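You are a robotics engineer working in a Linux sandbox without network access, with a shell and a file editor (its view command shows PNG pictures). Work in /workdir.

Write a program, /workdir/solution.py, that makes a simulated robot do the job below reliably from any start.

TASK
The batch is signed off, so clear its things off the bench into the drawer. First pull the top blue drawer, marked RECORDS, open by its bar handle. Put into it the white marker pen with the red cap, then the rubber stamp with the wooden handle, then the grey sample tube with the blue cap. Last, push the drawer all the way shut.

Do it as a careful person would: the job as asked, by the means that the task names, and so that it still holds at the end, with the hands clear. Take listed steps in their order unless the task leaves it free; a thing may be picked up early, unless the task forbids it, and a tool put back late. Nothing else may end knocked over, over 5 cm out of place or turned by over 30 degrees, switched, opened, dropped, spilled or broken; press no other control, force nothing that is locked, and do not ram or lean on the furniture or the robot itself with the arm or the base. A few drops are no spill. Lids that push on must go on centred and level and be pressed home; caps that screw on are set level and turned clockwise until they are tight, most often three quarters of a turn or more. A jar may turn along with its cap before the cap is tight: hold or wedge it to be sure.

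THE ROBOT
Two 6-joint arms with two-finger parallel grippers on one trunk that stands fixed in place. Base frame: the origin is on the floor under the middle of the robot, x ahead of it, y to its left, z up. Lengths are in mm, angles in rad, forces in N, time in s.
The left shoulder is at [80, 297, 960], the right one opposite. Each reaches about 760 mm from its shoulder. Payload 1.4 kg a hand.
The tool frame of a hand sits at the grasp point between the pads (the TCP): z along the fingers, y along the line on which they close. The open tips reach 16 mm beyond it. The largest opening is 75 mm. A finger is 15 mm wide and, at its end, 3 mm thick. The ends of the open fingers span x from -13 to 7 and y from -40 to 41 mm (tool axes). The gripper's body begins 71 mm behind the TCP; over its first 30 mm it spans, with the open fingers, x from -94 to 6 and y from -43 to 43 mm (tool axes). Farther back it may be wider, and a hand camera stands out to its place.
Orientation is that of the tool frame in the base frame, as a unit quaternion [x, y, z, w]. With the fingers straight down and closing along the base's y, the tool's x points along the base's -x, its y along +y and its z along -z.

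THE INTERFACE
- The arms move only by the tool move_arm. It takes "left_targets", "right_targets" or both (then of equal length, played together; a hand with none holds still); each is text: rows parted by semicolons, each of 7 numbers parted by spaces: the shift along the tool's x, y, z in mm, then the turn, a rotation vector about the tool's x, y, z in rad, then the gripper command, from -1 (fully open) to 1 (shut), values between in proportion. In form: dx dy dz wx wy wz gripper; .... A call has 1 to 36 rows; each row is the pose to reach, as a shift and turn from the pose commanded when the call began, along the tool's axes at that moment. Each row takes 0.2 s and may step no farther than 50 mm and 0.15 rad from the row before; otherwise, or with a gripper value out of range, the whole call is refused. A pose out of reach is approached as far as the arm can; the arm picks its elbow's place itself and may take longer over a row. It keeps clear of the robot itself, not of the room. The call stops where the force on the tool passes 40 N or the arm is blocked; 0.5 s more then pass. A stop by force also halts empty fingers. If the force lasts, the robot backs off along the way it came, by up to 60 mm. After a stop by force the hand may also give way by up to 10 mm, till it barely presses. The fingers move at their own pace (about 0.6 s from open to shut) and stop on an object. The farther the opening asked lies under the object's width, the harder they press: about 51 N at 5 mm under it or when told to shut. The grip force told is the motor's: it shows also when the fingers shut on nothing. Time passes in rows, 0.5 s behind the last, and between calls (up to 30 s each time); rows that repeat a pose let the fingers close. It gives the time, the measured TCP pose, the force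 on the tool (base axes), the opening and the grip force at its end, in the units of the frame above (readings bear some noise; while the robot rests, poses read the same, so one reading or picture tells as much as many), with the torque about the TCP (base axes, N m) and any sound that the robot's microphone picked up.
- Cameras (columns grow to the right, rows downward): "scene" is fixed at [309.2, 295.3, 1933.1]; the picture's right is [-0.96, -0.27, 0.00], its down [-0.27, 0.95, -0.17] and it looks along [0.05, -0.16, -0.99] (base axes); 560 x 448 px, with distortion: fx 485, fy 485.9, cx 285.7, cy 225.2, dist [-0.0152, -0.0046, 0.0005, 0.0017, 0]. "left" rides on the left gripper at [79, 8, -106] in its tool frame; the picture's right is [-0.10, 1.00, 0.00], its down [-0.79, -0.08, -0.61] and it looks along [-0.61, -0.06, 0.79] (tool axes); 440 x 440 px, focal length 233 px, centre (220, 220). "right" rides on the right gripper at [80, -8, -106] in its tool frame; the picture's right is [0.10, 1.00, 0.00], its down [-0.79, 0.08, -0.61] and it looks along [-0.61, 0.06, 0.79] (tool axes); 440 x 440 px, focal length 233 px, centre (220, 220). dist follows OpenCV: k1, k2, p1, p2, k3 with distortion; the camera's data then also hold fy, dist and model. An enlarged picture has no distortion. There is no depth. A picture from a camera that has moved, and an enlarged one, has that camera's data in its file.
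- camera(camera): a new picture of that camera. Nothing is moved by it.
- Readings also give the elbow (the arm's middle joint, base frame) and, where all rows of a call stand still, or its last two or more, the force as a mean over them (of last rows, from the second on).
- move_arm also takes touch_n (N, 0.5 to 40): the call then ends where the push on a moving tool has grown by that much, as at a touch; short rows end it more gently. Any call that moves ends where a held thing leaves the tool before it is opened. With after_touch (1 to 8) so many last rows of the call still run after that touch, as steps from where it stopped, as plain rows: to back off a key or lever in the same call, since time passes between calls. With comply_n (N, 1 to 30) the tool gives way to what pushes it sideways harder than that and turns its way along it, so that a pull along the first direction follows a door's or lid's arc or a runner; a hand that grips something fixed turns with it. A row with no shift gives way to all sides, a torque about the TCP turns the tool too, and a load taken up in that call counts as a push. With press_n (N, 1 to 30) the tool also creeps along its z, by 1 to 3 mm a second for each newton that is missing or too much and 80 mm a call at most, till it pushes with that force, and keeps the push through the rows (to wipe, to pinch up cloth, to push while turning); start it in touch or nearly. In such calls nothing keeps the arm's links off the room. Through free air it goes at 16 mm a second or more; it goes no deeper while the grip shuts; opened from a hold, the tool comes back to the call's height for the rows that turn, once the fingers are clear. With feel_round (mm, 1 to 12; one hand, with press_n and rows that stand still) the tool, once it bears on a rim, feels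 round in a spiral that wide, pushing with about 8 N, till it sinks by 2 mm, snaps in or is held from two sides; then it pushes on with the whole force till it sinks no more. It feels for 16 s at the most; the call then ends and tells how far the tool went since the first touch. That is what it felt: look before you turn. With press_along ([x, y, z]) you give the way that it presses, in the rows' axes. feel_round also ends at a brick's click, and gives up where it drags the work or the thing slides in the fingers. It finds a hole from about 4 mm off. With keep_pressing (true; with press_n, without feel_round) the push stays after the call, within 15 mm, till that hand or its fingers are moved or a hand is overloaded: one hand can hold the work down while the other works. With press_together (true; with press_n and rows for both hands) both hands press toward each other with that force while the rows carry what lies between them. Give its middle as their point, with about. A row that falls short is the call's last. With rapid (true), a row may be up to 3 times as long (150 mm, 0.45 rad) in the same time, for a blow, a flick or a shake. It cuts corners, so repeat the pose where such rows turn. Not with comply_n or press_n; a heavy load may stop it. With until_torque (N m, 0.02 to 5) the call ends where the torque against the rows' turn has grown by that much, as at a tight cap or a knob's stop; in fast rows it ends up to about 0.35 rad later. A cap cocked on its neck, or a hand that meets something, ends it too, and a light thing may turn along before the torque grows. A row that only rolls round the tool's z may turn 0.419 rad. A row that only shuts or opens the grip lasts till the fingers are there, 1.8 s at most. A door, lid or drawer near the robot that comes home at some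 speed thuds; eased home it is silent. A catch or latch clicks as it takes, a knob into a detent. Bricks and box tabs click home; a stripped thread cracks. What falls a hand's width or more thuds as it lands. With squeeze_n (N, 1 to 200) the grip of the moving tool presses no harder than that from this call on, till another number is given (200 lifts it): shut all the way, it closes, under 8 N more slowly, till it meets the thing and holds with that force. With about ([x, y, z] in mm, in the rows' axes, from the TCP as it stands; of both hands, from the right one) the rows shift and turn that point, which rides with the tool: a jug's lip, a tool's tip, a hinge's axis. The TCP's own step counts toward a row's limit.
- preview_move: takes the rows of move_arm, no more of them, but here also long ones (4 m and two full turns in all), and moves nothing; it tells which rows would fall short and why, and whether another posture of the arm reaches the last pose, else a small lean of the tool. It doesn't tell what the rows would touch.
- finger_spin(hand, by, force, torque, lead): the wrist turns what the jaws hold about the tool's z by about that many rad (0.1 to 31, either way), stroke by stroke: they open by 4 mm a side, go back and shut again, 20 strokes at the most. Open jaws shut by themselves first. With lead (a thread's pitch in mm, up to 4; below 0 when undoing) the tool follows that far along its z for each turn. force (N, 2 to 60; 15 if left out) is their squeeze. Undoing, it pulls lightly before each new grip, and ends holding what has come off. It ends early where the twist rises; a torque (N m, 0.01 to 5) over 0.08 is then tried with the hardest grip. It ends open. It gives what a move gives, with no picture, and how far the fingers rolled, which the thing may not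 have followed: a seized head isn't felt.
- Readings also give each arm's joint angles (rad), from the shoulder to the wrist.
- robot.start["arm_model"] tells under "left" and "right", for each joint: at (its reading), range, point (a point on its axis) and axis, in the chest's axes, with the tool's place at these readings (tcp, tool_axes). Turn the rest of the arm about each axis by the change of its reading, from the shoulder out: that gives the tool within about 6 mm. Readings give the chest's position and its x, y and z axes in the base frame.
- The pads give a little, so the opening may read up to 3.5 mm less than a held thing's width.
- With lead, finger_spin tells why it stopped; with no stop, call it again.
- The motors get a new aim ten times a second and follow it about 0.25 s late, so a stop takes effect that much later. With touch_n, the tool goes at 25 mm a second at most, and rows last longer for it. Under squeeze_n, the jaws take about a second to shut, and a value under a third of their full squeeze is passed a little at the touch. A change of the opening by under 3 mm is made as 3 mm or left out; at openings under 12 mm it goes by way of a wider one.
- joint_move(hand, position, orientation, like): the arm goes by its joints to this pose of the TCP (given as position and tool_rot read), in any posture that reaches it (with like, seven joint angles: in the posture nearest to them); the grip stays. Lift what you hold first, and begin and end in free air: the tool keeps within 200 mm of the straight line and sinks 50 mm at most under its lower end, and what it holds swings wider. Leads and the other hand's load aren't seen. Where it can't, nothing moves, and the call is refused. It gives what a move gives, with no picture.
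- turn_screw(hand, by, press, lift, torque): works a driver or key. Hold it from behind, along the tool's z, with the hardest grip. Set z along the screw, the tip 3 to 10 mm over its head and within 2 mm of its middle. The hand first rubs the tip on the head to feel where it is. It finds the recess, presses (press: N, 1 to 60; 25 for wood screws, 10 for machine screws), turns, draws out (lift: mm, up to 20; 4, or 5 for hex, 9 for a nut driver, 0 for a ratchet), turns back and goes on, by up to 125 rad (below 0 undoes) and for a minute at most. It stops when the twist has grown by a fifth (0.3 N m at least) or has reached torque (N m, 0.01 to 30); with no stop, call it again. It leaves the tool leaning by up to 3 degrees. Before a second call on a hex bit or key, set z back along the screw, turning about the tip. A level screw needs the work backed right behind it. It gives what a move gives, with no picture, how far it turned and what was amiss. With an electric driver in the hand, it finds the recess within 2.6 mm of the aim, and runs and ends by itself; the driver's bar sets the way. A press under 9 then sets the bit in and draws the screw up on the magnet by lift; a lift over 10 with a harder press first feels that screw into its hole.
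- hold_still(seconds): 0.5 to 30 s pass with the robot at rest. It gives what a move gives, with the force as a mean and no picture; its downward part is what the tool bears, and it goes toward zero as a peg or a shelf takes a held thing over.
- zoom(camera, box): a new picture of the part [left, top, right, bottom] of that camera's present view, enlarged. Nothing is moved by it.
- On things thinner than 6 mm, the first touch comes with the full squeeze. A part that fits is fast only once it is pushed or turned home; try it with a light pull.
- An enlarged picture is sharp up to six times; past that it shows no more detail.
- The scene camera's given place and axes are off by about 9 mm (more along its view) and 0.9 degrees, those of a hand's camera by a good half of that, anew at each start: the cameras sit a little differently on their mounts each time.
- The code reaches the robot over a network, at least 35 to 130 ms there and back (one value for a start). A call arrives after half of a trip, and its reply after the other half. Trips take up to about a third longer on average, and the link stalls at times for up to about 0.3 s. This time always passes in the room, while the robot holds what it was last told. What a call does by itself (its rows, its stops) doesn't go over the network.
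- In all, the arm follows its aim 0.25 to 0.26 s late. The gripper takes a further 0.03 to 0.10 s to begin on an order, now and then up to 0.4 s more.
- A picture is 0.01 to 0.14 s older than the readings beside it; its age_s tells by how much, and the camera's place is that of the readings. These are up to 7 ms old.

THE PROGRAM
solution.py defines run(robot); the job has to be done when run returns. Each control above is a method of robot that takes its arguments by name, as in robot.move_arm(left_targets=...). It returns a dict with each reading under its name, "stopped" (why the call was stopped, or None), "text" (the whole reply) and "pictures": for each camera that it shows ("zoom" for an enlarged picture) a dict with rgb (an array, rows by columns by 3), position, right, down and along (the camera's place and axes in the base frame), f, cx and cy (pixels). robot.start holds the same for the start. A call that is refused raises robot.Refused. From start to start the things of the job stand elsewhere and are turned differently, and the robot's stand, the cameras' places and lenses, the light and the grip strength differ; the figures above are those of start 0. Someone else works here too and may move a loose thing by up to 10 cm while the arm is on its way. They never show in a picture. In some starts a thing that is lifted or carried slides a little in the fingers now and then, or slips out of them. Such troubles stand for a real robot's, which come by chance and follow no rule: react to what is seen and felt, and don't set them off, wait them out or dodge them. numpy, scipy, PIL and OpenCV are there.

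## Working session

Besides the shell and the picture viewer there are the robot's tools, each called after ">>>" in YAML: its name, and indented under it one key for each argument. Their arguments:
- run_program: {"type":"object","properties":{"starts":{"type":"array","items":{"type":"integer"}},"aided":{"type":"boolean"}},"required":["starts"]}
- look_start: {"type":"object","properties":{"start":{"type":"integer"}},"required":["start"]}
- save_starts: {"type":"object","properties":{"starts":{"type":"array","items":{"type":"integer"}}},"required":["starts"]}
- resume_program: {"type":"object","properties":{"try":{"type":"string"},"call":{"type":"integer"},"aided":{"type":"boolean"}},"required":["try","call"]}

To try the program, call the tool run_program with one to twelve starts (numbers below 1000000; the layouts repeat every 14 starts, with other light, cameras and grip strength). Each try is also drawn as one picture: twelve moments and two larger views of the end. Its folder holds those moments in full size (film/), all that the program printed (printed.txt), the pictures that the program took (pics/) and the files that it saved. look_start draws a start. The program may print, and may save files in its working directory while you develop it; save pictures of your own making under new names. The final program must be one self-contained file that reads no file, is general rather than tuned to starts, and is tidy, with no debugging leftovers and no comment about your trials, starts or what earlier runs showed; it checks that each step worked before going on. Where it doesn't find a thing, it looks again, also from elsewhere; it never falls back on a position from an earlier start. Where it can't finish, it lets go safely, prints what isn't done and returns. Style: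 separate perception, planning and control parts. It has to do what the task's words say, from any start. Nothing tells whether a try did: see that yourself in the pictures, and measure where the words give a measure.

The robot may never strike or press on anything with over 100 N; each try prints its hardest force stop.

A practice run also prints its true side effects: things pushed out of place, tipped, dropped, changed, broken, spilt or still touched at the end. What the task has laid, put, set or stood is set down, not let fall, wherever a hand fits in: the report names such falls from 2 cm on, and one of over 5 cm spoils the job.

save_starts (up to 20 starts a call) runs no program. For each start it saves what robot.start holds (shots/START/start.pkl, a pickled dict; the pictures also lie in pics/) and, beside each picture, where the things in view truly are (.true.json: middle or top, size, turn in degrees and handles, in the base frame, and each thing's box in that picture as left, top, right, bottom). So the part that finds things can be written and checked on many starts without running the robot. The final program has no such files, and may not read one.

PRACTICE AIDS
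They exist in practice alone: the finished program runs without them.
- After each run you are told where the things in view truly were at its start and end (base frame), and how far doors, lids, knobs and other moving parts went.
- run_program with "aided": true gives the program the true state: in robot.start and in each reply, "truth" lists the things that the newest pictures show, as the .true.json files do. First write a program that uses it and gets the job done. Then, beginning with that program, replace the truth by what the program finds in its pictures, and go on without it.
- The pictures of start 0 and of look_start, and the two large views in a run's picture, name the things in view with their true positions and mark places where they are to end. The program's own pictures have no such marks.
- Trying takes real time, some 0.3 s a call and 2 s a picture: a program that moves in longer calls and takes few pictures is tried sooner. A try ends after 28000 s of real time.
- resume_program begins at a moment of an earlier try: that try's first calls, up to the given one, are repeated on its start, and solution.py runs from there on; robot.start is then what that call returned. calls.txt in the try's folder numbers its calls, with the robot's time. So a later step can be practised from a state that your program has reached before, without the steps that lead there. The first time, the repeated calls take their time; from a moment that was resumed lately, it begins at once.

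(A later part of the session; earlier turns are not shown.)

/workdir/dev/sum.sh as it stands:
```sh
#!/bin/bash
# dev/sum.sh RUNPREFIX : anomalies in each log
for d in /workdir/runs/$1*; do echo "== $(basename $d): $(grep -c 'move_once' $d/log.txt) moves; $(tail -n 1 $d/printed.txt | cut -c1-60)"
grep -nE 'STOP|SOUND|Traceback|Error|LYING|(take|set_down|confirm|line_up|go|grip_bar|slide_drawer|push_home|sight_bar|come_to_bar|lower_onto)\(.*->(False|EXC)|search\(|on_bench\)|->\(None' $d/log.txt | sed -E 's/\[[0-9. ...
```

>>> run_program:
  starts: [21,22,23,24,25,26,27]

```text
start 21: the program ran to its end; ended at 270 s after 178 calls; force stops 0; side effects: none; picture: runs/014_start21/film.png
truly, at the start (base frame, mm): top right drawer middle [620.0, 330.0, 702.0], slid to 0.0 (shut 0.0, open 400.0); marker pen middle [226.0, 644.0, 859.0], turned 70.0 degrees; rubber stamp middle [470.0, 499.0, 889.0], turned -52.0 degrees; short tool tube middle [269.0, 555.0, 897.0], turned -107.0 degrees; tube cap middle [269.0, 555.0, 940.0], turned -107.0 degrees; pulse key middle [474.0, 651.0, 909.0], slid to -0.0 (shut 0.0, open 4.0); start key middle [652.0, 234.0, 1050.0], slid to -0.0 (shut 0.0, open 4.0); main switch middle [657.0, 226.0, 950.0], turned to 90.0 degrees (shut 0.0, open 90.0)
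truly, at the end (base frame, mm): top right drawer middle [430.0, 140.0, 702.0], slid to 267.8 (shut 0.0, open 400.0); marker pen middle [442.0, 52.0, 686.0], turned -46.0 degrees; top right drawer top [458.0, 168.0, 677.0], turned -45.0 degrees; rubber stamp middle [354.0, 152.0, 716.0], turned -151.0 degrees; short tool tube middle [343.0, 334.0, 692.0], turned 97.0 degrees; start key middle [652.0, 234.0, 1050.0], slid to -0.0 (shut 0.0, open 4.0); main switch middle [657.0, 226.0, 950.0], turned to 90.0 degrees (shut 0.0, open 90.0); stop key middle [698.0, 188.0, 1050.0], slid to -0.0 (shut 0.0, open 4.0); time dial middle [720.0, 162.0, 950.0], turned to 0.0 degrees (shut 0.0, open 120.0); reference key middle [744.0, 142.0, 1050.0], slid to -0.0 (shut 0.0, open 4.0); park key middle [789.0, 97.0, 1050.0], slid to -0.0 (shut 0.0, open 4.0); clamp switch middle [784.0, 98.0, 950.0], turned to 0.0 degrees (shut 0.0, open 60.0); emergency stop middle [801.0, 52.0, 1130.0], slid to -0.0 (shut 0.0, open 8.0); bath key middle [691.0, 472.0, 919.0], slid to -0.0 (shut 0.0, open 4.0); tube cap middle [386.0, 339.0, 693.0], turned 97.0 degrees; bath lid middle [701.0, 581.0, 991.0], turned to -0.0 degrees (shut 0.0, open 105.0)
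truly, parts that move: top right drawer slides from 0 (shut) to 400 (open) mm: 0 at the start, 0 to 267.9 on the way, 267.8 at the end; pulse key slides from 0 (shut) to 4 (open) mm: -0 at the start, -0 to -0 on the way, -0 at the end; start key slides from 0 (shut) to 4 (open) mm: -0 at the start, -0 to -0 on the way, -0 at the end; main switch turns from 0 (shut) to 90 (open) degrees: 90 at the start, 90 to 90 on the way, 90 at the end; stop key slides from 0 (shut) to 4 (open) mm: -0 at the start, -0 to -0 on the way, -0 at the end; time dial turns from 0 (shut) to 120 (open) degrees: 0 at the start, 0 to 0 on the way, 0 at the end; reference key slides from 0 (shut) to 4 (open) mm: -0 at the start, -0 to -0 on the way, -0 at the end; clamp switch turns from 0 (shut) to 60 (open) degrees: 0 at the start, 0 to 0 on the way, 0 at the end
Stopped, as the sample tube is nowhere to be seen. Not done: put the sample tube into the drawer; shut the drawer.

start 22: the program ran to its end; ended at 256 s after 160 calls; force stops 1, the hardest at 40 N; side effects: none; picture: runs/014_start22/film.png
truly, at the start (base frame, mm): top right drawer middle [690.0, 330.0, 702.0], slid to 0.0 (shut 0.0, open 400.0); marker pen middle [289.0, 582.0, 859.0], turned 98.0 degrees; rubber stamp middle [346.0, 451.0, 889.0], turned 135.0 degrees; short tool tube middle [443.0, 441.0, 897.0], turned -92.0 degrees; tube cap middle [443.0, 441.0, 940.0], turned -92.0 degrees; pulse key middle [545.0, 651.0, 909.0], slid to -0.0 (shut 0.0, open 4.0)
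truly, at the end (base frame, mm): top right drawer middle [690.0, 329.0, 702.0], slid to 0.6 (shut 0.0, open 400.0); rubber stamp middle [680.0, 296.0, 716.0], turned 2.0 degrees; short tool tube middle [775.0, 236.0, 724.0], turned -113.0 degrees
truly, parts that move: top right drawer slides from 0 (shut) to 400 (open) mm: 0 at the start, 0 to 330.5 on the way, 0.6 at the end; pulse key slides from 0 (shut) to 4 (open) mm: -0 at the start, -0 to -0 on the way, -0 at the end; main switch turns from 0 (shut) to 90 (open) degrees: 90 at the start, 90 to 90 on the way, 90 at the end; start key slides from 0 (shut) to 4 (open) mm: -0 at the start, -0 to -0 on the way, -0 at the end; time dial turns from 0 (shut) to 120 (open) degrees: 0 at the start, 0 to 0 on the way, 0 at the end; second right drawer slides from 0 (shut) to 400 (open) mm: 0 at the start, 0 to 0 on the way, 0 at the end; clamp switch turns from 0 (shut) to 60 (open) degrees: 0 at the start, 0 to 0 on the way, 0 at the end; stop key slides from 0 (shut) to 4 (open) mm: -0 at the start, -0 to -0 on the way, -0 at the end
The marker pen, the rubber stamp and the sample tube are in the drawer, and it is shut.

start 23: the program ran to its end; ended at 303 s after 220 calls; force stops 0; side effects: none; picture: runs/014_start23/film.png
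truly, at the start (base frame, mm): top right drawer middle [771.0, -5.0, 702.0], slid to 0.0 (shut 0.0, open 400.0); marker pen middle [626.0, 497.0, 859.0], turned -106.0 degrees; rubber stamp middle [754.0, 189.0, 889.0], turned 177.0 degrees; short tool tube middle [646.0, 373.0, 897.0], turned 157.0 degrees; clamp switch middle [723.0, -285.0, 950.0], turned to 0.0 degrees (shut 0.0, open 60.0); time dial middle [723.0, -195.0, 950.0], turned to 0.0 degrees (shut 0.0, open 120.0); park key middle [726.0, -290.0, 1050.0], slid to -0.0 (shut 0.0, open 4.0); reference key middle [726.0, -225.0, 1050.0], slid to -0.0 (shut 0.0, open 4.0); main switch middle [724.0, -105.0, 950.0], turned to 90.0 degrees (shut 0.0, open 90.0); tube cap middle [646.0, 373.0, 940.0], turned 157.0 degrees; emergency stop middle [703.0, -330.0, 1130.0], slid to -0.0 (shut 0.0, open 8.0); stop key middle [726.0, -160.0, 1050.0], slid to -0.0 (shut 0.0, open 4.0); start key middle [726.0, -95.0, 1050.0], slid to -0.0 (shut 0.0, open 4.0)
truly, at the end (base frame, mm): top right drawer middle [554.0, -5.0, 702.0], slid to 217.3 (shut 0.0, open 400.0); marker pen middle [626.0, 497.0, 859.0], turned -106.0 degrees; top right drawer top [593.0, -5.0, 677.0], turned -90.0 degrees; rubber stamp middle [754.0, 189.0, 889.0], turned 177.0 degrees; short tool tube middle [646.0, 373.0, 897.0], turned 157.0 degrees; tube cap middle [646.0, 373.0, 940.0], turned 157.0 degrees; pulse key middle [896.0, 325.0, 909.0], slid to -0.0 (shut 0.0, open 4.0); emergency stop middle [703.0, -330.0, 1130.0], slid to -0.0 (shut 0.0, open 8.0); clamp switch middle [723.0, -285.0, 950.0], turned to 0.0 degrees (shut 0.0, open 60.0); park key middle [726.0, -290.0, 1050.0], slid to -0.0 (shut 0.0, open 4.0); tool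 pallet middle [950.0, 660.0, 870.0], turned -90.0 degrees; long sample mill middle [980.0, 610.0, 919.0], turned -30.0 degrees; reference key middle [726.0, -225.0, 1050.0], slid to -0.0 (shut 0.0, open 4.0); time dial middle [723.0, -195.0, 950.0], turned to 0.0 degrees (shut 0.0, open 120.0); short sample mill middle [980.0, 670.0, 899.0], turned -60.0 degrees; stop key middle [726.0, -160.0, 1050.0], slid to -0.0 (shut 0.0, open 4.0)
truly, parts that move: top right drawer slides from 0 (shut) to 400 (open) mm: 0 at the start, 0 to 217.3 on the way, 217.3 at the end; clamp switch turns from 0 (shut) to 60 (open) degrees: 0 at the start, 0 to 0 on the way, 0 at the end; time dial turns from 0 (shut) to 120 (open) degrees: 0 at the start, 0 to 0 on the way, 0 at the end; park key slides from 0 (shut) to 4 (open) mm: -0 at the start, -0 to -0 on the way, -0 at the end; reference key slides from 0 (shut) to 4 (open) mm: -0 at the start, -0 to -0 on the way, -0 at the end; main switch turns from 0 (shut) to 90 (open) degrees: 90 at the start, 90 to 90 on the way, 90 at the end; emergency stop slides from 0 (shut) to 8 (open) mm: -0 at the start, -0 to -0 on the way, -0 at the end; stop key slides from 0 (shut) to 4 (open) mm: -0 at the start, -0 to -0 on the way, -0 at the end
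Stopped, as the marker pen cannot be brought into the drawer. Not done: put the marker pen into the drawer; put the rubber stamp into the drawer; put the sample tube into the drawer; shut the drawer.

start 24: the program ran to its end; ended at 405 s after 281 calls; force stops 0; side effects: none; picture: runs/014_start24/film.png
truly, at the start (base frame, mm): top right drawer middle [832.0, 471.0, 702.0], slid to 0.0 (shut 0.0, open 400.0); marker pen middle [431.0, 806.0, 859.0], turned 173.0 degrees; rubber stamp middle [489.0, 596.0, 889.0], turned 124.0 degrees; short tool tube middle [376.0, 730.0, 897.0], turned -150.0 degrees; tube cap middle [376.0, 730.0, 940.0], turned -150.0 degrees
truly, at the end (base frame, mm): top right drawer middle [832.0, 471.0, 702.0], slid to -0.0 (shut 0.0, open 400.0); rubber stamp middle [758.0, 541.0, 716.0], turned 60.0 degrees; short tool tube middle [701.0, 602.0, 724.0], turned -40.0 degrees
truly, parts that move: top right drawer slides from 0 (shut) to 400 (open) mm: 0 at the start, 0 to 329.9 on the way, -0 at the end; main switch turns from 0 (shut) to 90 (open) degrees: 90 at the start, 90 to 90 on the way, 90 at the end; time dial turns from 0 (shut) to 120 (open) degrees: 0 at the start, 0 to 0 on the way, 0 at the end; start key slides from 0 (shut) to 4 (open) mm: -0 at the start, -0 to -0 on the way, -0 at the end; stop key slides from 0 (shut) to 4 (open) mm: -0 at the start, -0 to -0 on the way, -0 at the end; second right drawer slides from 0 (shut) to 400 (open) mm: 0 at the start, 0 to 0 on the way, 0 at the end; clamp switch turns from 0 (shut) to 60 (open) degrees: 0 at the start, 0 to 0 on the way, 0 at the end; reference key slides from 0 (shut) to 4 (open) mm: -0 at the start, -0 to -0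 on the way, -0 at the end
The marker pen, the rubber stamp and the sample tube are in the drawer, and it is shut.

start 25: the program ran to its end; ended at 367 s after 258 calls; force stops 0; side effects: none; picture: runs/014_start25/film.png
truly, at the start (base frame, mm): top right drawer middle [832.0, 471.0, 702.0], slid to 0.0 (shut 0.0, open 400.0); marker pen middle [416.0, 834.0, 859.0], turned -52.0 degrees; rubber stamp middle [655.0, 621.0, 889.0], turned 17.0 degrees; short tool tube middle [602.0, 542.0, 897.0], turned -67.0 degrees; tube cap middle [602.0, 542.0, 940.0], turned -67.0 degrees
truly, at the end (base frame, mm): top right drawer middle [832.0, 471.0, 702.0], slid to 0.0 (shut 0.0, open 400.0); marker pen middle [807.0, 518.0, 686.0], turned 133.0 degrees; top right drawer top [859.0, 499.0, 677.0], turned -45.0 degrees; rubber stamp middle [877.0, 352.0, 716.0], turned -62.0 degrees; short tool tube middle [910.0, 433.0, 724.0], turned -92.0 degrees
truly, parts that move: top right drawer slides from 0 (shut) to 400 (open) mm: 0 at the start, 0 to 331.1 on the way, 0 at the end; start key slides from 0 (shut) to 4 (open) mm: -0 at the start, -0 to -0 on the way, -0 at the end; main switch turns from 0 (shut) to 90 (open) degrees: 90 at the start, 90 to 90 on the way, 90 at the end; stop key slides from 0 (shut) to 4 (open) mm: -0 at the start, -0 to -0 on the way, -0 at the end; time dial turns from 0 (shut) to 120 (open) degrees: 0 at the start, 0 to 0 on the way, 0 at the end; reference key slides from 0 (shut) to 4 (open) mm: -0 at the start, -0 to -0 on the way, -0 at the end; clamp switch turns from 0 (shut) to 60 (open) degrees: 0 at the start, 0 to 0 on the way, 0 at the end; second right drawer slides from 0 (shut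) to 400 (open) mm: 0 at the start, 0 to 0 on the way, 0 at the end
The marker pen, the rubber stamp and the sample tube are in the drawer, and it is shut.

start 26: the program ran to its end; ended at 227 s after 133 calls; force stops 0; side effects: none; picture: runs/014_start26/film.png
truly, at the start (base frame, mm): top right drawer middle [832.0, 400.0, 702.0], slid to 0.0 (shut 0.0, open 400.0); marker pen middle [359.0, 759.0, 859.0], turned -140.0 degrees; rubber stamp middle [494.0, 513.0, 889.0], turned 47.0 degrees; short tool tube middle [438.0, 629.0, 897.0], turned 113.0 degrees; tube cap middle [438.0, 629.0, 940.0], turned 113.0 degrees
truly, at the end (base frame, mm): top right drawer middle [832.0, 400.0, 702.0], slid to 0.0 (shut 0.0, open 400.0); marker pen middle [824.0, 448.0, 686.0], turned 134.0 degrees; rubber stamp middle [874.0, 320.0, 716.0], turned -31.0 degrees; short tool tube middle [712.0, 531.0, 724.0], turned 56.0 degrees
truly, parts that move: top right drawer slides from 0 (shut) to 400 (open) mm: 0 at the start, 0 to 329.3 on the way, 0 at the end; main switch turns from 0 (shut) to 90 (open) degrees: 90 at the start, 90 to 90 on the way, 90 at the end; time dial turns from 0 (shut) to 120 (open) degrees: 0 at the start, 0 to 0 on the way, 0 at the end; start key slides from 0 (shut) to 4 (open) mm: -0 at the start, -0 to -0 on the way, -0 at the end; second right drawer slides from 0 (shut) to 400 (open) mm: 0 at the start, 0 to 0 on the way, 0 at the end; stop key slides from 0 (shut) to 4 (open) mm: -0 at the start, -0 to -0 on the way, -0 at the end; clamp switch turns from 0 (shut) to 60 (open) degrees: 0 at the start, 0 to 0 on the way, 0 at the end; third right drawer slides from 0 (shut) to 400 (open) mm: 0 at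 the start, 0 to 0 on the way, 0 at the end
The marker pen, the rubber stamp and the sample tube are in the drawer, and it is shut.

start 27: the program ran to its end; ended at 247 s after 158 calls; force stops 0; side effects: none; picture: runs/014_start27/film.png
truly, at the start (base frame, mm): top right drawer middle [620.0, 400.0, 702.0], slid to 0.0 (shut 0.0, open 400.0); marker pen middle [205.0, 769.0, 859.0], turned 158.0 degrees; rubber stamp middle [378.0, 390.0, 889.0], turned 91.0 degrees; short tool tube middle [353.0, 555.0, 897.0], turned 9.0 degrees; tube cap middle [353.0, 555.0, 940.0], turned 9.0 degrees; start key middle [652.0, 305.0, 1050.0], slid to -0.0 (shut 0.0, open 4.0); main switch middle [657.0, 296.0, 950.0], turned to 90.0 degrees (shut 0.0, open 90.0); pulse key middle [474.0, 722.0, 909.0], slid to -0.0 (shut 0.0, open 4.0); stop key middle [698.0, 259.0, 1050.0], slid to -0.0 (shut 0.0, open 4.0)
truly, at the end (base frame, mm): top right drawer middle [518.0, 299.0, 702.0], slid to 143.8 (shut 0.0, open 400.0); rubber stamp middle [560.0, 248.0, 716.0], turned 45.0 degrees; short tool tube middle [630.0, 185.0, 724.0], turned -53.0 degrees; tube cap middle [630.0, 185.0, 767.0], turned -53.0 degrees; main switch middle [657.0, 296.0, 950.0], turned to 90.0 degrees (shut 0.0, open 90.0); start key middle [652.0, 305.0, 1050.0], slid to -0.0 (shut 0.0, open 4.0); stop key middle [698.0, 259.0, 1050.0], slid to -0.0 (shut 0.0, open 4.0)
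truly, parts that move: top right drawer slides from 0 (shut) to 400 (open) mm: 0 at the start, 0 to 317.6 on the way, 143.8 at the end; start key slides from 0 (shut) to 4 (open) mm: -0 at the start, -0 to -0 on the way, -0 at the end; main switch turns from 0 (shut) to 90 (open) degrees: 90 at the start, 90 to 90 on the way, 90 at the end; pulse key slides from 0 (shut) to 4 (open) mm: -0 at the start, -0 to -0 on the way, -0 at the end; stop key slides from 0 (shut) to 4 (open) mm: -0 at the start, -0 to -0 on the way, -0 at the end; reference key slides from 0 (shut) to 4 (open) mm: -0 at the start, -0 to -0 on the way, -0 at the end; park key slides from 0 (shut) to 4 (open) mm: -0 at the start, -0 to -0 on the way, -0 at the end; time dial turns from 0 (shut) to 120 (open) degrees: 0 at the start, 0 to 0 on the way, 0 at the end
Stopped, as the drawer does not go all the way in. Not done: shut the drawer.
```

```bash
cd /workdir; dev/sum.sh 014 120 9; ls runs/013_start17/pics | head -30 | tr '\n' ' '
```

```text
== 014_start21: 4 moves; Stopped, as the sample tube is nowhere to be seen. Not done:
48: line_up(left,G(marker pen s8.1 gap75 tilt12))->False  
53: line_up(left,G(marker pen s8.1 gap75 tilt12))->False  
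58: line_up(left,G(marker pen s8.1 gap75 tilt12))->False  
74: line_up(left,G(marker pen s8.1 gap75 tilt12))->False  
173: confirm(left,sample tube)->False  
179: search(sample tube)->EXC  
== 014_start22: 4 moves; The marker pen, the rubber stamp and the sample tube are in 
46: line_up(left,G(marker pen s8.6 gap75 tilt0))->False  
51: line_up(left,G(marker pen s8.6 gap75 tilt0))->False  
56: line_up(left,G(marker pen s8.6 gap75 tilt0))->False  
186: SOUND ['heard: thud']
188: STOP stopped in row 3 (right hand): the force on the tool passed its limit at 40 N (
== 014_start23: 10 moves; Stopped, as the marker pen cannot be brought into the drawer
36: search(marker pen)->None  
76: choose_move(left,marker pen)->(G(marker pen s6.8 gap75 tilt36),plan_landing_on_bench)  
77: line_up(left,G(marker pen s6.8 gap75 tilt36))->False  
81: choose_move(left,marker pen)->(G(marker pen s6.8 gap75 tilt36),plan_landing_on_bench)  
82: line_up(left,G(marker pen s6.8 gap75 tilt36))->False  
86: choose_move(left,marker pen)->(G(marker pen s6.8 gap75 tilt36),plan_landing_on_bench)  
87: line_up(left,G(marker pen s6.8 gap75 tilt36))->False  
102: choose_move(left,marker pen)->(G(marker pen s6.8 gap75 tilt36),plan_landing_on_bench)  
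103: line_up(left,G(marker pen s6.8 gap75 tilt36))->False  
== 014_start24: 8 moves; The marker pen, the rubber stamp and the sample tube are in 
45: choose_move(left,marker pen)->(G(sample tube s8.3 gap75 tilt28),plan_landing_on_bench)  
63: set_down(left,G(sample tube s8.3 gap75 tilt28),plan_landing_on_bench)->True  
96: take(left,G(marker pen s2.6 gap75 tilt24))->False  
103: STOP stopped in row 5 (left hand): the held thing left the tool; the commanded pose is now the measured one [] [4.4
127: line_up(left,G(marker pen s3.1 gap43 tilt24))->False  
138: line_up(left,G(marker pen s6.3 gap75 tilt17))->False  
143: line_up(left,G(marker pen s6.3 gap75 tilt17))->False  
160: line_up(left,G(marker pen s2.7 gap43 tilt24))->False  
166: line_up(left,G(marker pen s2.7 gap43 tilt24))->False  
== 014_start25: 8 moves; The marker pen, the rubber stamp and the sample tube are in 
39: confirm(left,marker pen)->False  
45: search(marker pen)->None  
61: line_up(left,G(marker pen s0.5 gap75 tilt37))->False  
73: take(left,G(marker pen s0.5 gap75 tilt37))->False  
96: choose_move(left,marker pen)->(G(marker pen s-1.2 gap75 tilt44),plan_landing_on_bench)  
97: line_up(left,G(marker pen s-1.2 gap75 tilt44))->False  
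101: choose_move(left,marker pen)->(G(marker pen s-1.2 gap75 tilt44),plan_landing_on_bench)  
102: line_up(left,G(marker pen s-1.2 gap75 tilt44))->False  
106: choose_move(left,marker pen)->(G(marker pen s-1.2 gap75 tilt44),plan_landing_on_bench)  
== 014_start26: 3 moves; The marker pen, the rubber stamp and the sample tube are in 
46: line_up(left,G(marker pen s7.8 gap75 tilt21))->False  
158: SOUND ['heard: thud']
== 014_start27: 3 moves; Stopped, as the drawer does not go all the way in. Not done:
152: slide_drawer(right,30,14.0)->False opening 139.6 lag[0. 0. 0.] gap12.0 t210 
153: STOP None ['right hand out of reach, approached as far as the arm can'] [-4.8, -7.8, 5.5] [420.4 111.5 740.5]
162: STOP None ['right hand out of reach, approached as far as the arm can'] [-2.9, -2.6, 2.2] [422.3 109.7 741.1]
165: slide_drawer(right,30,14.0)->False opening 139.4 lag[0. 0. 0.] gap12.0 t226 
166: STOP None ['right hand out of reach, approached as far as the arm can'] [-1.0, -2.3, 3.1] [422.1 110.1 739.9]
175: STOP None ['right hand out of reach, approached as far as the arm can'] [-1.8, -3.5, 3.7] [417.7 109.  739. ]
178: slide_drawer(right,30,14.0)->False opening 141.2 lag[0. 0. 0.] gap12.0 t242 
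179: STOP None ['right hand out of reach, approached as far as the arm can'] [-1.8, -2.3, 2.6] [419.1 110.5 740.6]
000_left.json 000_left.png 000_right.json 000_right.png 000_scene.json 000_scene.png 001_scene.json 001_scene.png 002_scene.json 002_scene.png 003_zoom.json 003_zoom.png 004_zoom.json 004_zoom.png 005_zoom.json 005_zoom.png 006_zoom.json 006_zoom.png 007_zoom.json 007_zoom.png 009_left.json 009_left.png 017_right.json 017_right.png 019_right.json 019_right.png 026_right.json 026_right.png 043_scene.json 043_scene.png 
```

View /workdir/runs/013_start15/views0.png

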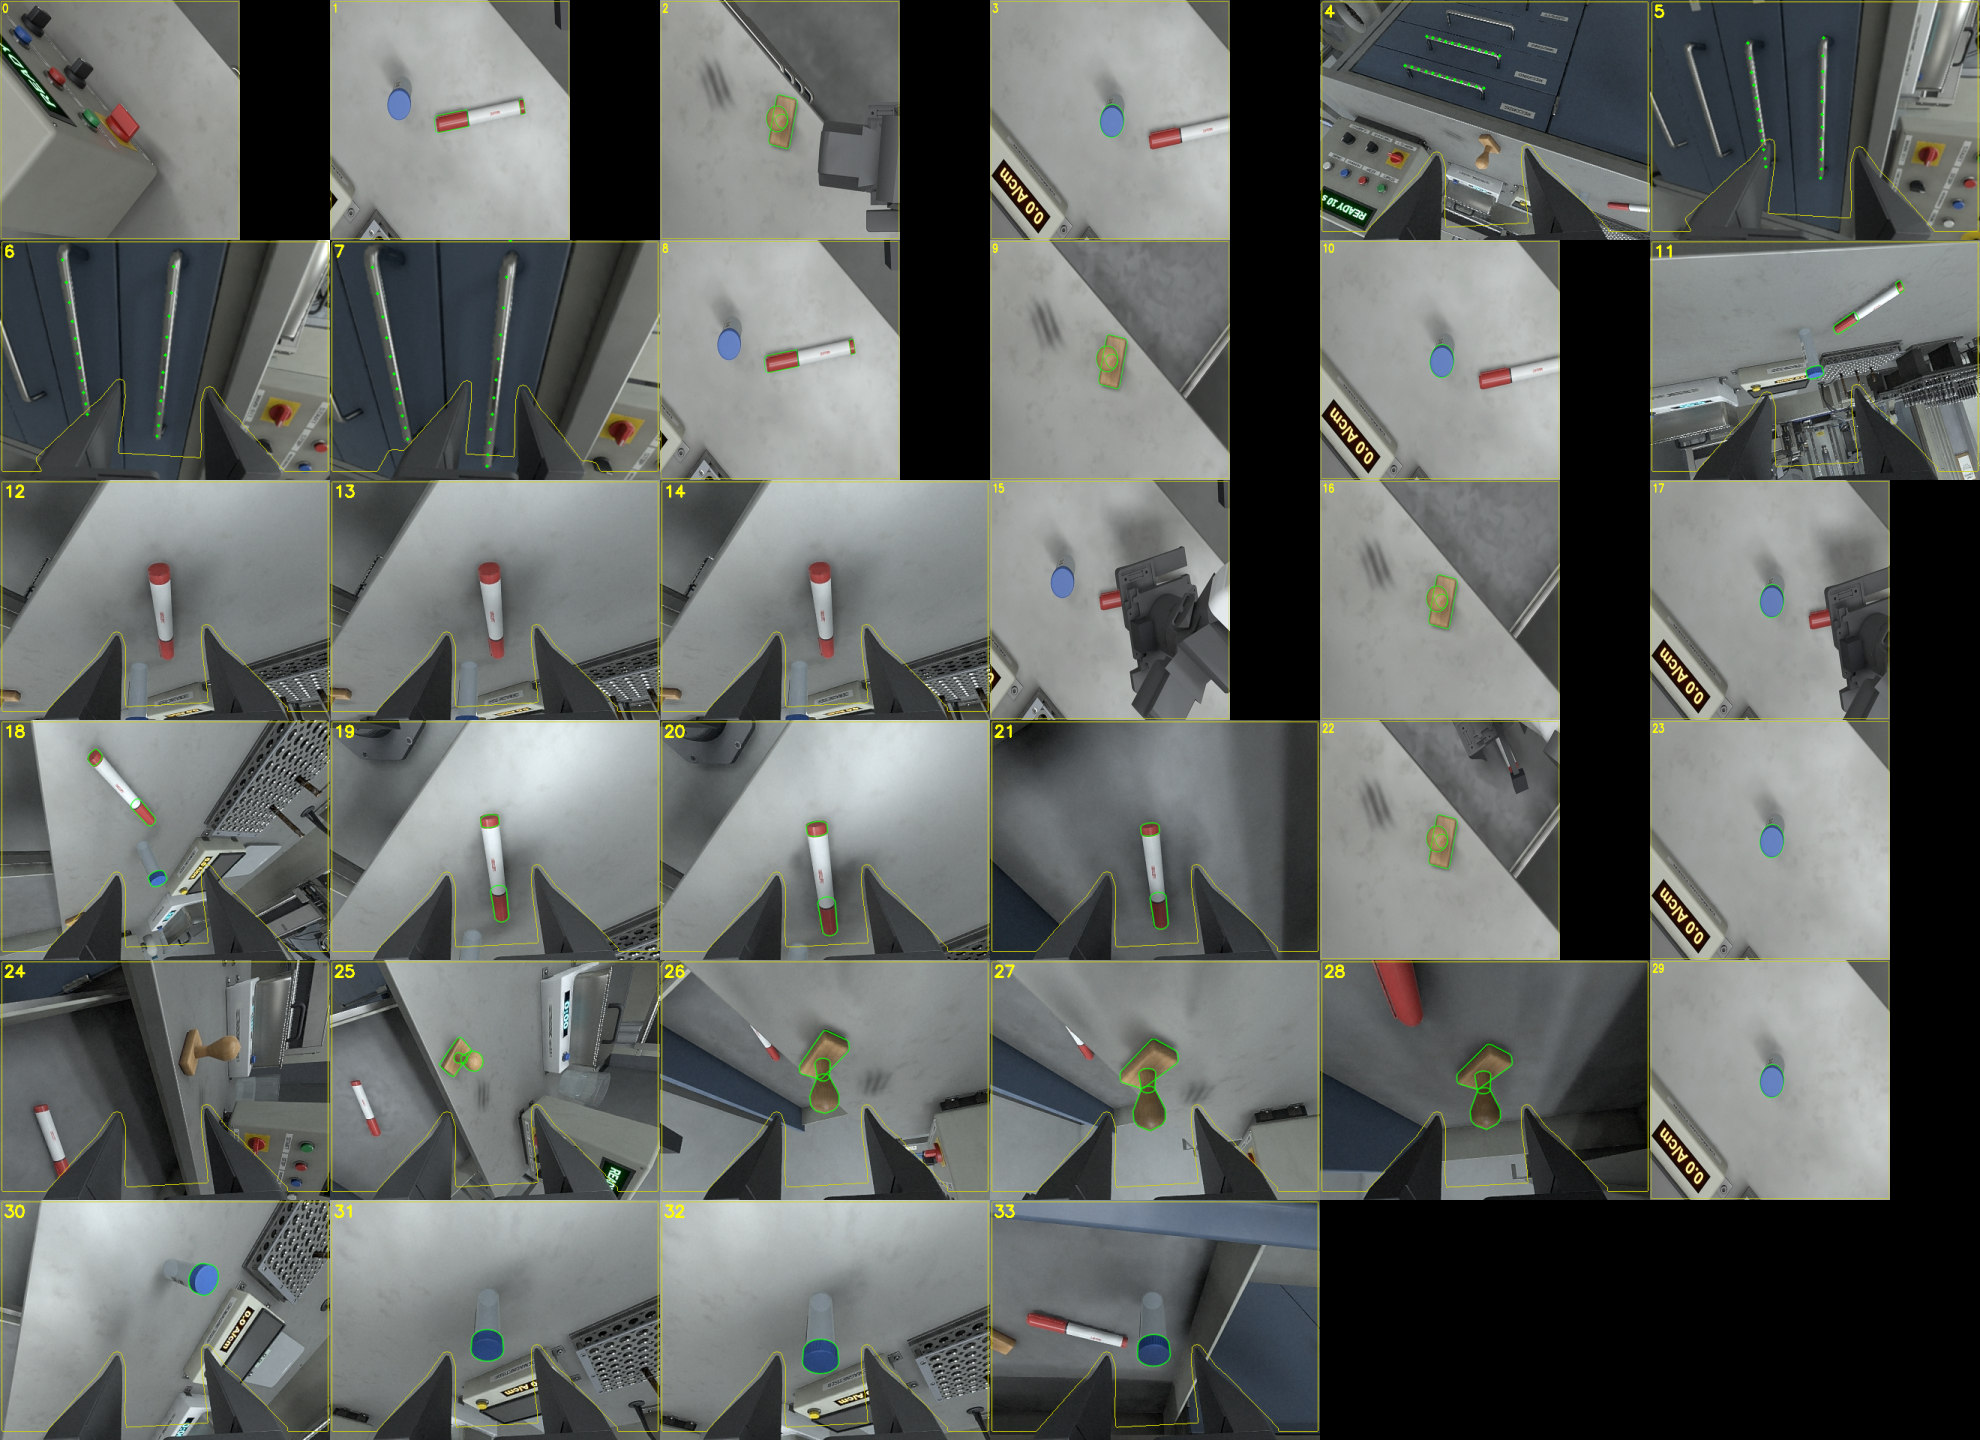

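```bash
cd /workdir && sed -n 145,186p runs/014_start21/log.txt | cut -c1-150; echo; sed -n 18,27p runs/014_start27/log.txt | cut -c1-150;  sed -n 140,156p runs/014_start27/log.txt | cut -c1-190; grep -n plan_pull runs/014_start27/log.txt | cut -c1-150; tail -n 30 runs/014_start27/calls.txt | cut -c1-200 | head -5
```

```text
   look_over(left,arr,sample tube,arr)->True  [0.5s]
    go(left,arr)->True [ 264.  403. 1039.] lag[-2.  -0.6  0.5] gap74.5 t183 [0.2s]
    look(left,sample tube)->True  [0.2s]
     #29 sample tube [261. 534. 898.] h107 c2 e1.1 jump[3.3 8.  2.7]
  choose_move(left,sample tube)->(G(sample tube s8.6 gap75 tilt14),plan_landing_in_drawer)  [0.9s]
  line_up(left,G(sample tube s8.6 gap75 tilt14))->True  [0.7s]
   go(left,arr)->True [245. 528. 979.] lag[-1.5 -2.  -3. ] gap74.5 t188 [0.1s]
   look(left,sample tube)->True  [0.3s]
    #30 sample tube [261. 534. 898.] h107 c1 e0.2 jump[-0.9  3.5 -2.8]
   glide([252. 532. 960.])->True lag[-0.2 -0.4 -2.2] gap74.5 t191 [0.0s]
   settle()->None lag[-0.3 -0.6 -1.2] gap74.5 t192 [0.0s]
   look(left,sample tube)->True  [0.4s]
    #31 sample tube [262. 534. 898.] h109 c1 e0.2 jump[1.1 1.  0.4]
  take(left,G(sample tube s8.6 gap75 tilt14))->True  [0.0s]
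   glide([258. 533. 938.])->True lag[-0.8  0.3 -1.9] gap74.5 t194 [0.0s]
   settle(2)->None lag[ 0.2 -0.2  1.9] gap74.5 t195 [0.0s]
   shut(25)->None lag[0.9 0.7 4.6] gap31.5 t199 [0.0s]
   glide([255. 532. 973.])->True lag[-1.1 -0.9  1. ] gap31.5 t200 [0.0s]
  set_down(left,G(sample tube s8.6 gap75 tilt14),plan_landing_in_drawer)->True  [0.4s]
   glide([297. 177. 780.])->True lag[-3.   0.2 -2.9] gap31.5 t210 [0.0s]
   lower_onto([297. 177. 765.],30)->True lag[ 1.2 -2.   1.8] gap30.8 t217 [0.0s]
    glide([297. 177. 765.])->True lag[-4.   0.6  2.9] gap31.5 t211 [0.0s]
    glide([297. 177. 760.])->True lag[-3.4  0.6  7.7] gap31.5 t212 [0.0s]
    glide([297. 177. 755.])->True lag[ 2.8 -2.5  8.5] gap31.5 t214 [0.0s]
    glide([297. 177. 750.])->True lag[ 8.2 -7.5 10.8] gap30.8 t215 [0.0s]
    glide([297. 177. 745.])->True lag[ 16.2 -15.7  12.4] gap30.9 t217 [0.0s]
  glide([305. 174. 800.])->True lag[-0.8 -0.   0.9] gap74.6 t221 [0.0s]
  look(left,sample tube)->False  [0.3s]
  confirm(left,sample tube)->False  [0.6s]
   look_over(left,arr,sample tube,arr)->False  [0.6s]
    go(left,arr)->True [303. 145. 890.] lag[ 0.7 -0.   1. ] gap74.6 t225 [0.1s]
    look(left,sample tube)->False  [0.2s]
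    go(left,arr)->True [305. 139. 859.] lag[-1.7  1.4 -0.3] gap74.6 t227 [0.0s]
    look(left,sample tube)->False  [0.2s]
 search(sample tube)->EXC  [4.4s]
  look_from_above([Kind(name='sample tube', colo)->None  [0.0s]
  park(left)->None  [0.1s]
   go(left,arr)->True [ 152.   46. 1053.] lag[-0.2  0.2  2.9] gap74.6 t230 [0.0s]
  park(right)->None  [0.0s]
  look_from_above([Kind(name='sample tube', colo)->None  [0.0s]
  park(right)->None  [0.0s]
  look_over(left,arr,sample tube,arr)->False  [0.4s]

 come_to_bar(right,0,[70, 55.0])->True  [0.0s]
  go(right,arr)->True [472. 164. 766.] lag[0.5 1.5 1.4] gap75.0 t22 [0.0s]
 sight_bar(right)->True  [0.3s]
  #6 bars [479.3 246.8   0. ] c9 e2.3 jump[-2.8 -1.6  5. ]
 grip_bar(right,0)->True  [0.2s]
  glide([500. 191. 751.])->True lag[1.  0.8 2.7] gap45.9 t25 [0.0s]
  settle()->None lag[ 0.6  0.7 -1.1] gap45.9 t26 [0.0s]
  sight_bar(right)->True  [0.2s]
   #7 bars [479.1 247.5   0. ] c5 e1.0 jump[-0.5  1.  -0.4]
  glide([518. 209. 742.])->True lag[ 1.6 -0.1  2.8] gap45.9 t28 [0.0s]
shut_drawer()->EXC  [0.5s]
 park(left)->None  [0.2s]
  go(left,arr)->True [ 155.   48. 1002.] lag[3.  1.3 2.2] gap74.7 t187 [0.2s]
 regain_bar(right)->None  [0.1s]
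  come_to_bar(right,322.7,[55.0, 45.0])->True  [0.1s]
   go(right,arr)->True [294. -55. 778.] lag[ 0.1 -1.5 -1.3] gap74.7 t193 [0.1s]
  grip_bar(right,322.7)->True  [0.0s]
   glide([292. -36. 759.])->True lag[1.7 1.2 0.5] gap46.2 t197 [0.0s]
   settle()->None lag[ 1.1 -0.2 -0.2] gap46.2 t198 [0.0s]
   glide([289. -17. 739.])->True lag[3.6 3.3 0.3] gap46.2 t200 [0.0s]
   settle(3)->None lag[-0.3  0.1 -1.3] gap46.2 t201 [0.0s]
   shut(40)->None lag[4.  3.4 3.5] gap12.0 t203 [0.0s]
 slide_drawer(right,30,14.0)->False opening 139.6 lag[0. 0. 0.] gap12.0 t210 [0.0s]
  STOP None ['right hand out of reach, approached as far as the arm can'] [-4.8, -7.8, 5.5] [420.4 111.5 740.5]
 glide([410.  68. 773.])->True lag[-1.  -0.8 -9.3] gap45.9 t215 [0.0s]
 regain_bar(right)->None  [0.0s]
  come_to_bar(right,139.6,[55.0, 45.0])->True  [0.0s]
10: plan_pull([<<run_path>.Hand object at 0x)->right 340.0 [ 0.9  0.  -0.3] [ 0.4  0.5 -0.7] [0.7s]
17: plan_pull([<<run_path>.Hand object at 0x)->right 340.0 [ 0.9  0.  -0.3] [ 0.4  0.5 -0.7] [0.4s]
129 210.0 s move_arm
130 210.8 s move_arm
131 212.4 s move_arm
132 214.8 s move_arm
133 215.7 s move_arm
```

View /workdir/runs/014_start21/views0.png

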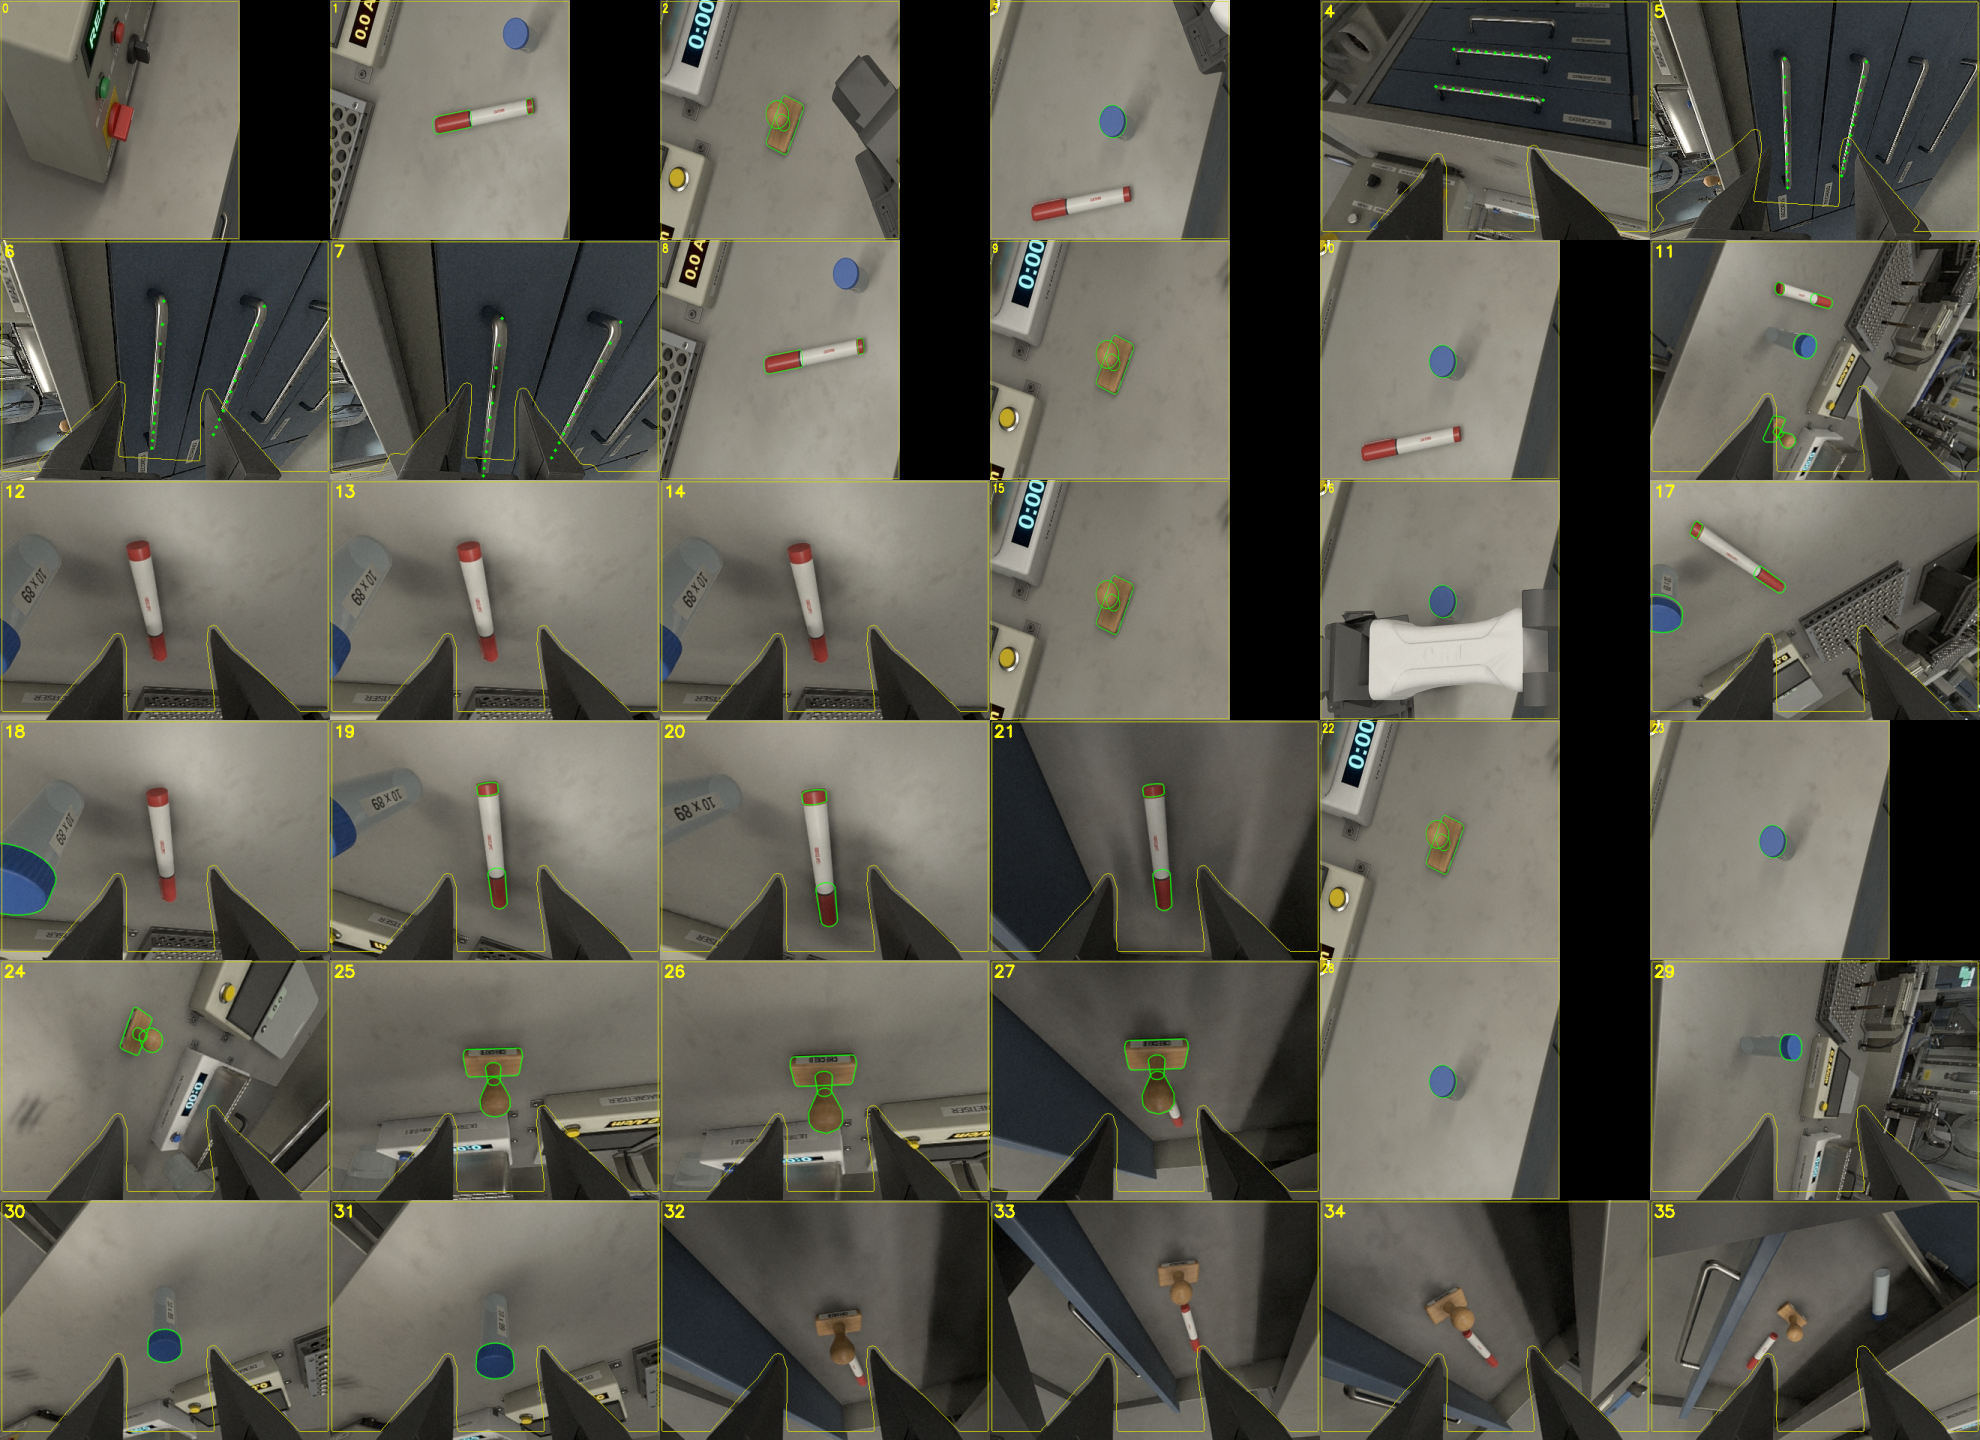

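```bash
cd /workdir && cat dev/lib.py; sed -n 1,40p dev/tp.py; sed -n 26,34p runs/014_start27/log.txt | cut -c1-200; tail -n 3 runs/014_start27/log.txt
```

```text
import glob,pickle,json,time,sys
for _f in sorted(glob.glob('/workdir/dev/parts/[1-5]*.py')): exec(compile(open(_f).read(),_f,'exec'))
sys.path.insert(0,'/workdir/dev'); from show import grid
np.set_printoptions(precision=2,suppress=True,linewidth=170)
def load(s):
    d=pickle.load(open(f'/workdir/shots/{s}/start.pkl','rb'));T={}
    for c in ('left','right','scene'):
        for t in json.load(open(f'/workdir/shots/{s}/pics/000_{c}.true.json'))['things']: T[t['name']]=t
    return d,T
NAMES={MARKER:'marker pen',STAMP:'rubber stamp',TUBE:'short tool tube'}
def true_pose(kind,t): return shift(*t['centre'][:2],850)@turn(Z,t['yaw']*DEG)@kind.rests[0]
def true_bench(t): return shift(*t['handles'][0][:2])@turn(Z,np.arctan2(-t['axis'][1],-t['axis'][0]))
def layout(s):
    T={}
    for k in (s%14,s%14+14): T.update(load(k)[1])
    w=World(); w.bench=true_bench(T['top right drawer']); w.drawer_found=True
    for k,n in NAMES.items():
        if n in T: w.things[k]=true_pose(k,T[n])
    return w
def tool_of(r,h):
    p=shift(*r[h+'_position']); p[:3,:3]=Rotation.from_quat(r[h+'_tool_rot']).as_matrix(); return p
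def cam_of(pic):
    p=shift(*pic['position']); p[:3,:3]=np.c_[pic['right'],pic['down'],pic['along']]; return p
def q_of(r,h): return np.array(r[h+'_joint angles'])[[0,1,3,4,5,6]]
def draw(im,P,kind,pose,c=(0,255,0)):
    for part in kind.parts: cv2.polylines(im,[(cv2.convexHull(P.project(apply(pose,part)).astype(np.float32))*16).astype(np.int32)],True,c,1,cv2.LINE_AA,4)
def outline_free(im,P): im[grown(P.free,1)&~P.free]=(255,255,0)
exec(open('/workdir/dev/lib.py').read())
def py(t): z=t[:3,2]; return (round(np.degrees(np.arctan2(-z[2],z[0]))),round(np.degrees(np.arcsin(z[1]))),int(np.sign(t[1,0])))
def ang(t): z=t[:3,2]; return round(np.degrees(np.arccos(-z[2])))
for s in map(int,sys.argv[1:]):
    d,_=load(s); w=layout(s); t0=time.time()
    A={h:ArmModel(h,inv(tool_of(d,h))@cam_of(d['pictures'][h])) for h in('left','right')}
    Q={h:q_of(d,h) for h in A}
    none=np.zeros((0,4))
    pulls=[plan_pull(free_space(w,A[h],none)) for h in A]
    print('L',s,'things',len(w.things),[p and '%s %d %.1f y%d %s %s'%(p.arm.side,p.openings[-1],p.score,p.tools[0,1,3],py(p.tools[0]),py(p.tools[-1])) for p in pulls],'%.1fs'%(time.time()-t0))
    pull=max([p for p in pulls if p],key=lambda p:p.score); w.opening=pull.openings[-1]
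    for k in KINDS:
        if k not in w.things: continue
        t0=time.time(); sp=free_space(w,A['left'],none,k)
        G=plan_grasps(sp,w,k); g=plan_transfer(sp,w,k,plan_landing_in_drawer)
        if g is None:
            g=plan_transfer(sp,w,k,plan_landing_on_bench)
            print('   ',k.name,len(G),'NO DIRECT; bench:',g and (ang(w.things[k]@g.hold),w.local(place(plan_landing_on_bench(sp,w,g)[0]))),'%.1fs'%(time.time()-t0)); del w.things[k]; continue
        land,sc=plan_landing_in_drawer(sp,w,g); t1=time.time()
        tool=w.things[k]@g.hold; q0=A['left'].solve(lifted(tool)); q1=A['left'].solve(leaving_poses(land@inv(g.held))[0])
        cs=replace(sp,touchable_balls=none,gap=g.width).holding(k,g.held)
        r=plan_route(cs,q0,q1,carrying_leeway(w,k,g.held,w.things[k])); t2=time.time()
        vs=free_space(w,A['left'],none); vs=replace(vs,boxes=vs.boxes+(OVER_THE_THINGS,))
        V=plan_views(vs,apply(w.things[k],k.balls[:,:3]),(210,330),(.5,1.6),A['left'].solve(tool@shift(z=-45)))
        print('   ',k.name,len(G),'tilt',ang(tool),'gap',g.gap,'gs %.1f'%g.score,'land',w.local(middle_of(k,land)).round(),'ls %.1f'%sc,'route',None if r is None else len(r),'views',len(V),'%.1f %.1f %.1fs'%(t1-t0,t2-t1,time.time()-t2))
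        w.things[k]=land
   #7 bars [479.1 247.5   0. ] c5 e1.0 jump[-0.5  1.  -0.4]
  glide([518. 209. 742.])->True lag[ 1.6 -0.1  2.8] gap45.9 t28 [0.0s]
  settle(3)->None lag[0.1 1.3 0.1] gap45.9 t29 [0.0s]
  shut(40)->None lag[0.5 1.8 1.5] gap12.0 t31 [0.0s]
 slide_drawer(right,340.0,20.0)->True opening 322.7 lag[15.4  9.3  9.7] gap11.7 t39 [0.0s]
 glide([294. -58. 788.])->True lag[-3.1 -2.8 -1.7] gap45.6 t43 [0.0s]
stow(marker pen)->None  [4.4s]
 look_from_above(<generator object Job.stow.<lo)->None  [0.2s]
  #8 marker pen [207. 749. 859.] h157 c10 e0.0
let_go()->None  [0.0s]
left errors [-0.4 -0.4  1.2 -0.9 -1.5  5. ] [  5.8 -10.6  -0.9] mount [-3.  -0.6 -4.6]
right errors [-0.4 -0.8 -0.3  6.4 -0.4 -0.9] [9.  5.2 2.2] mount [-4.2  4.2  6.6]
```

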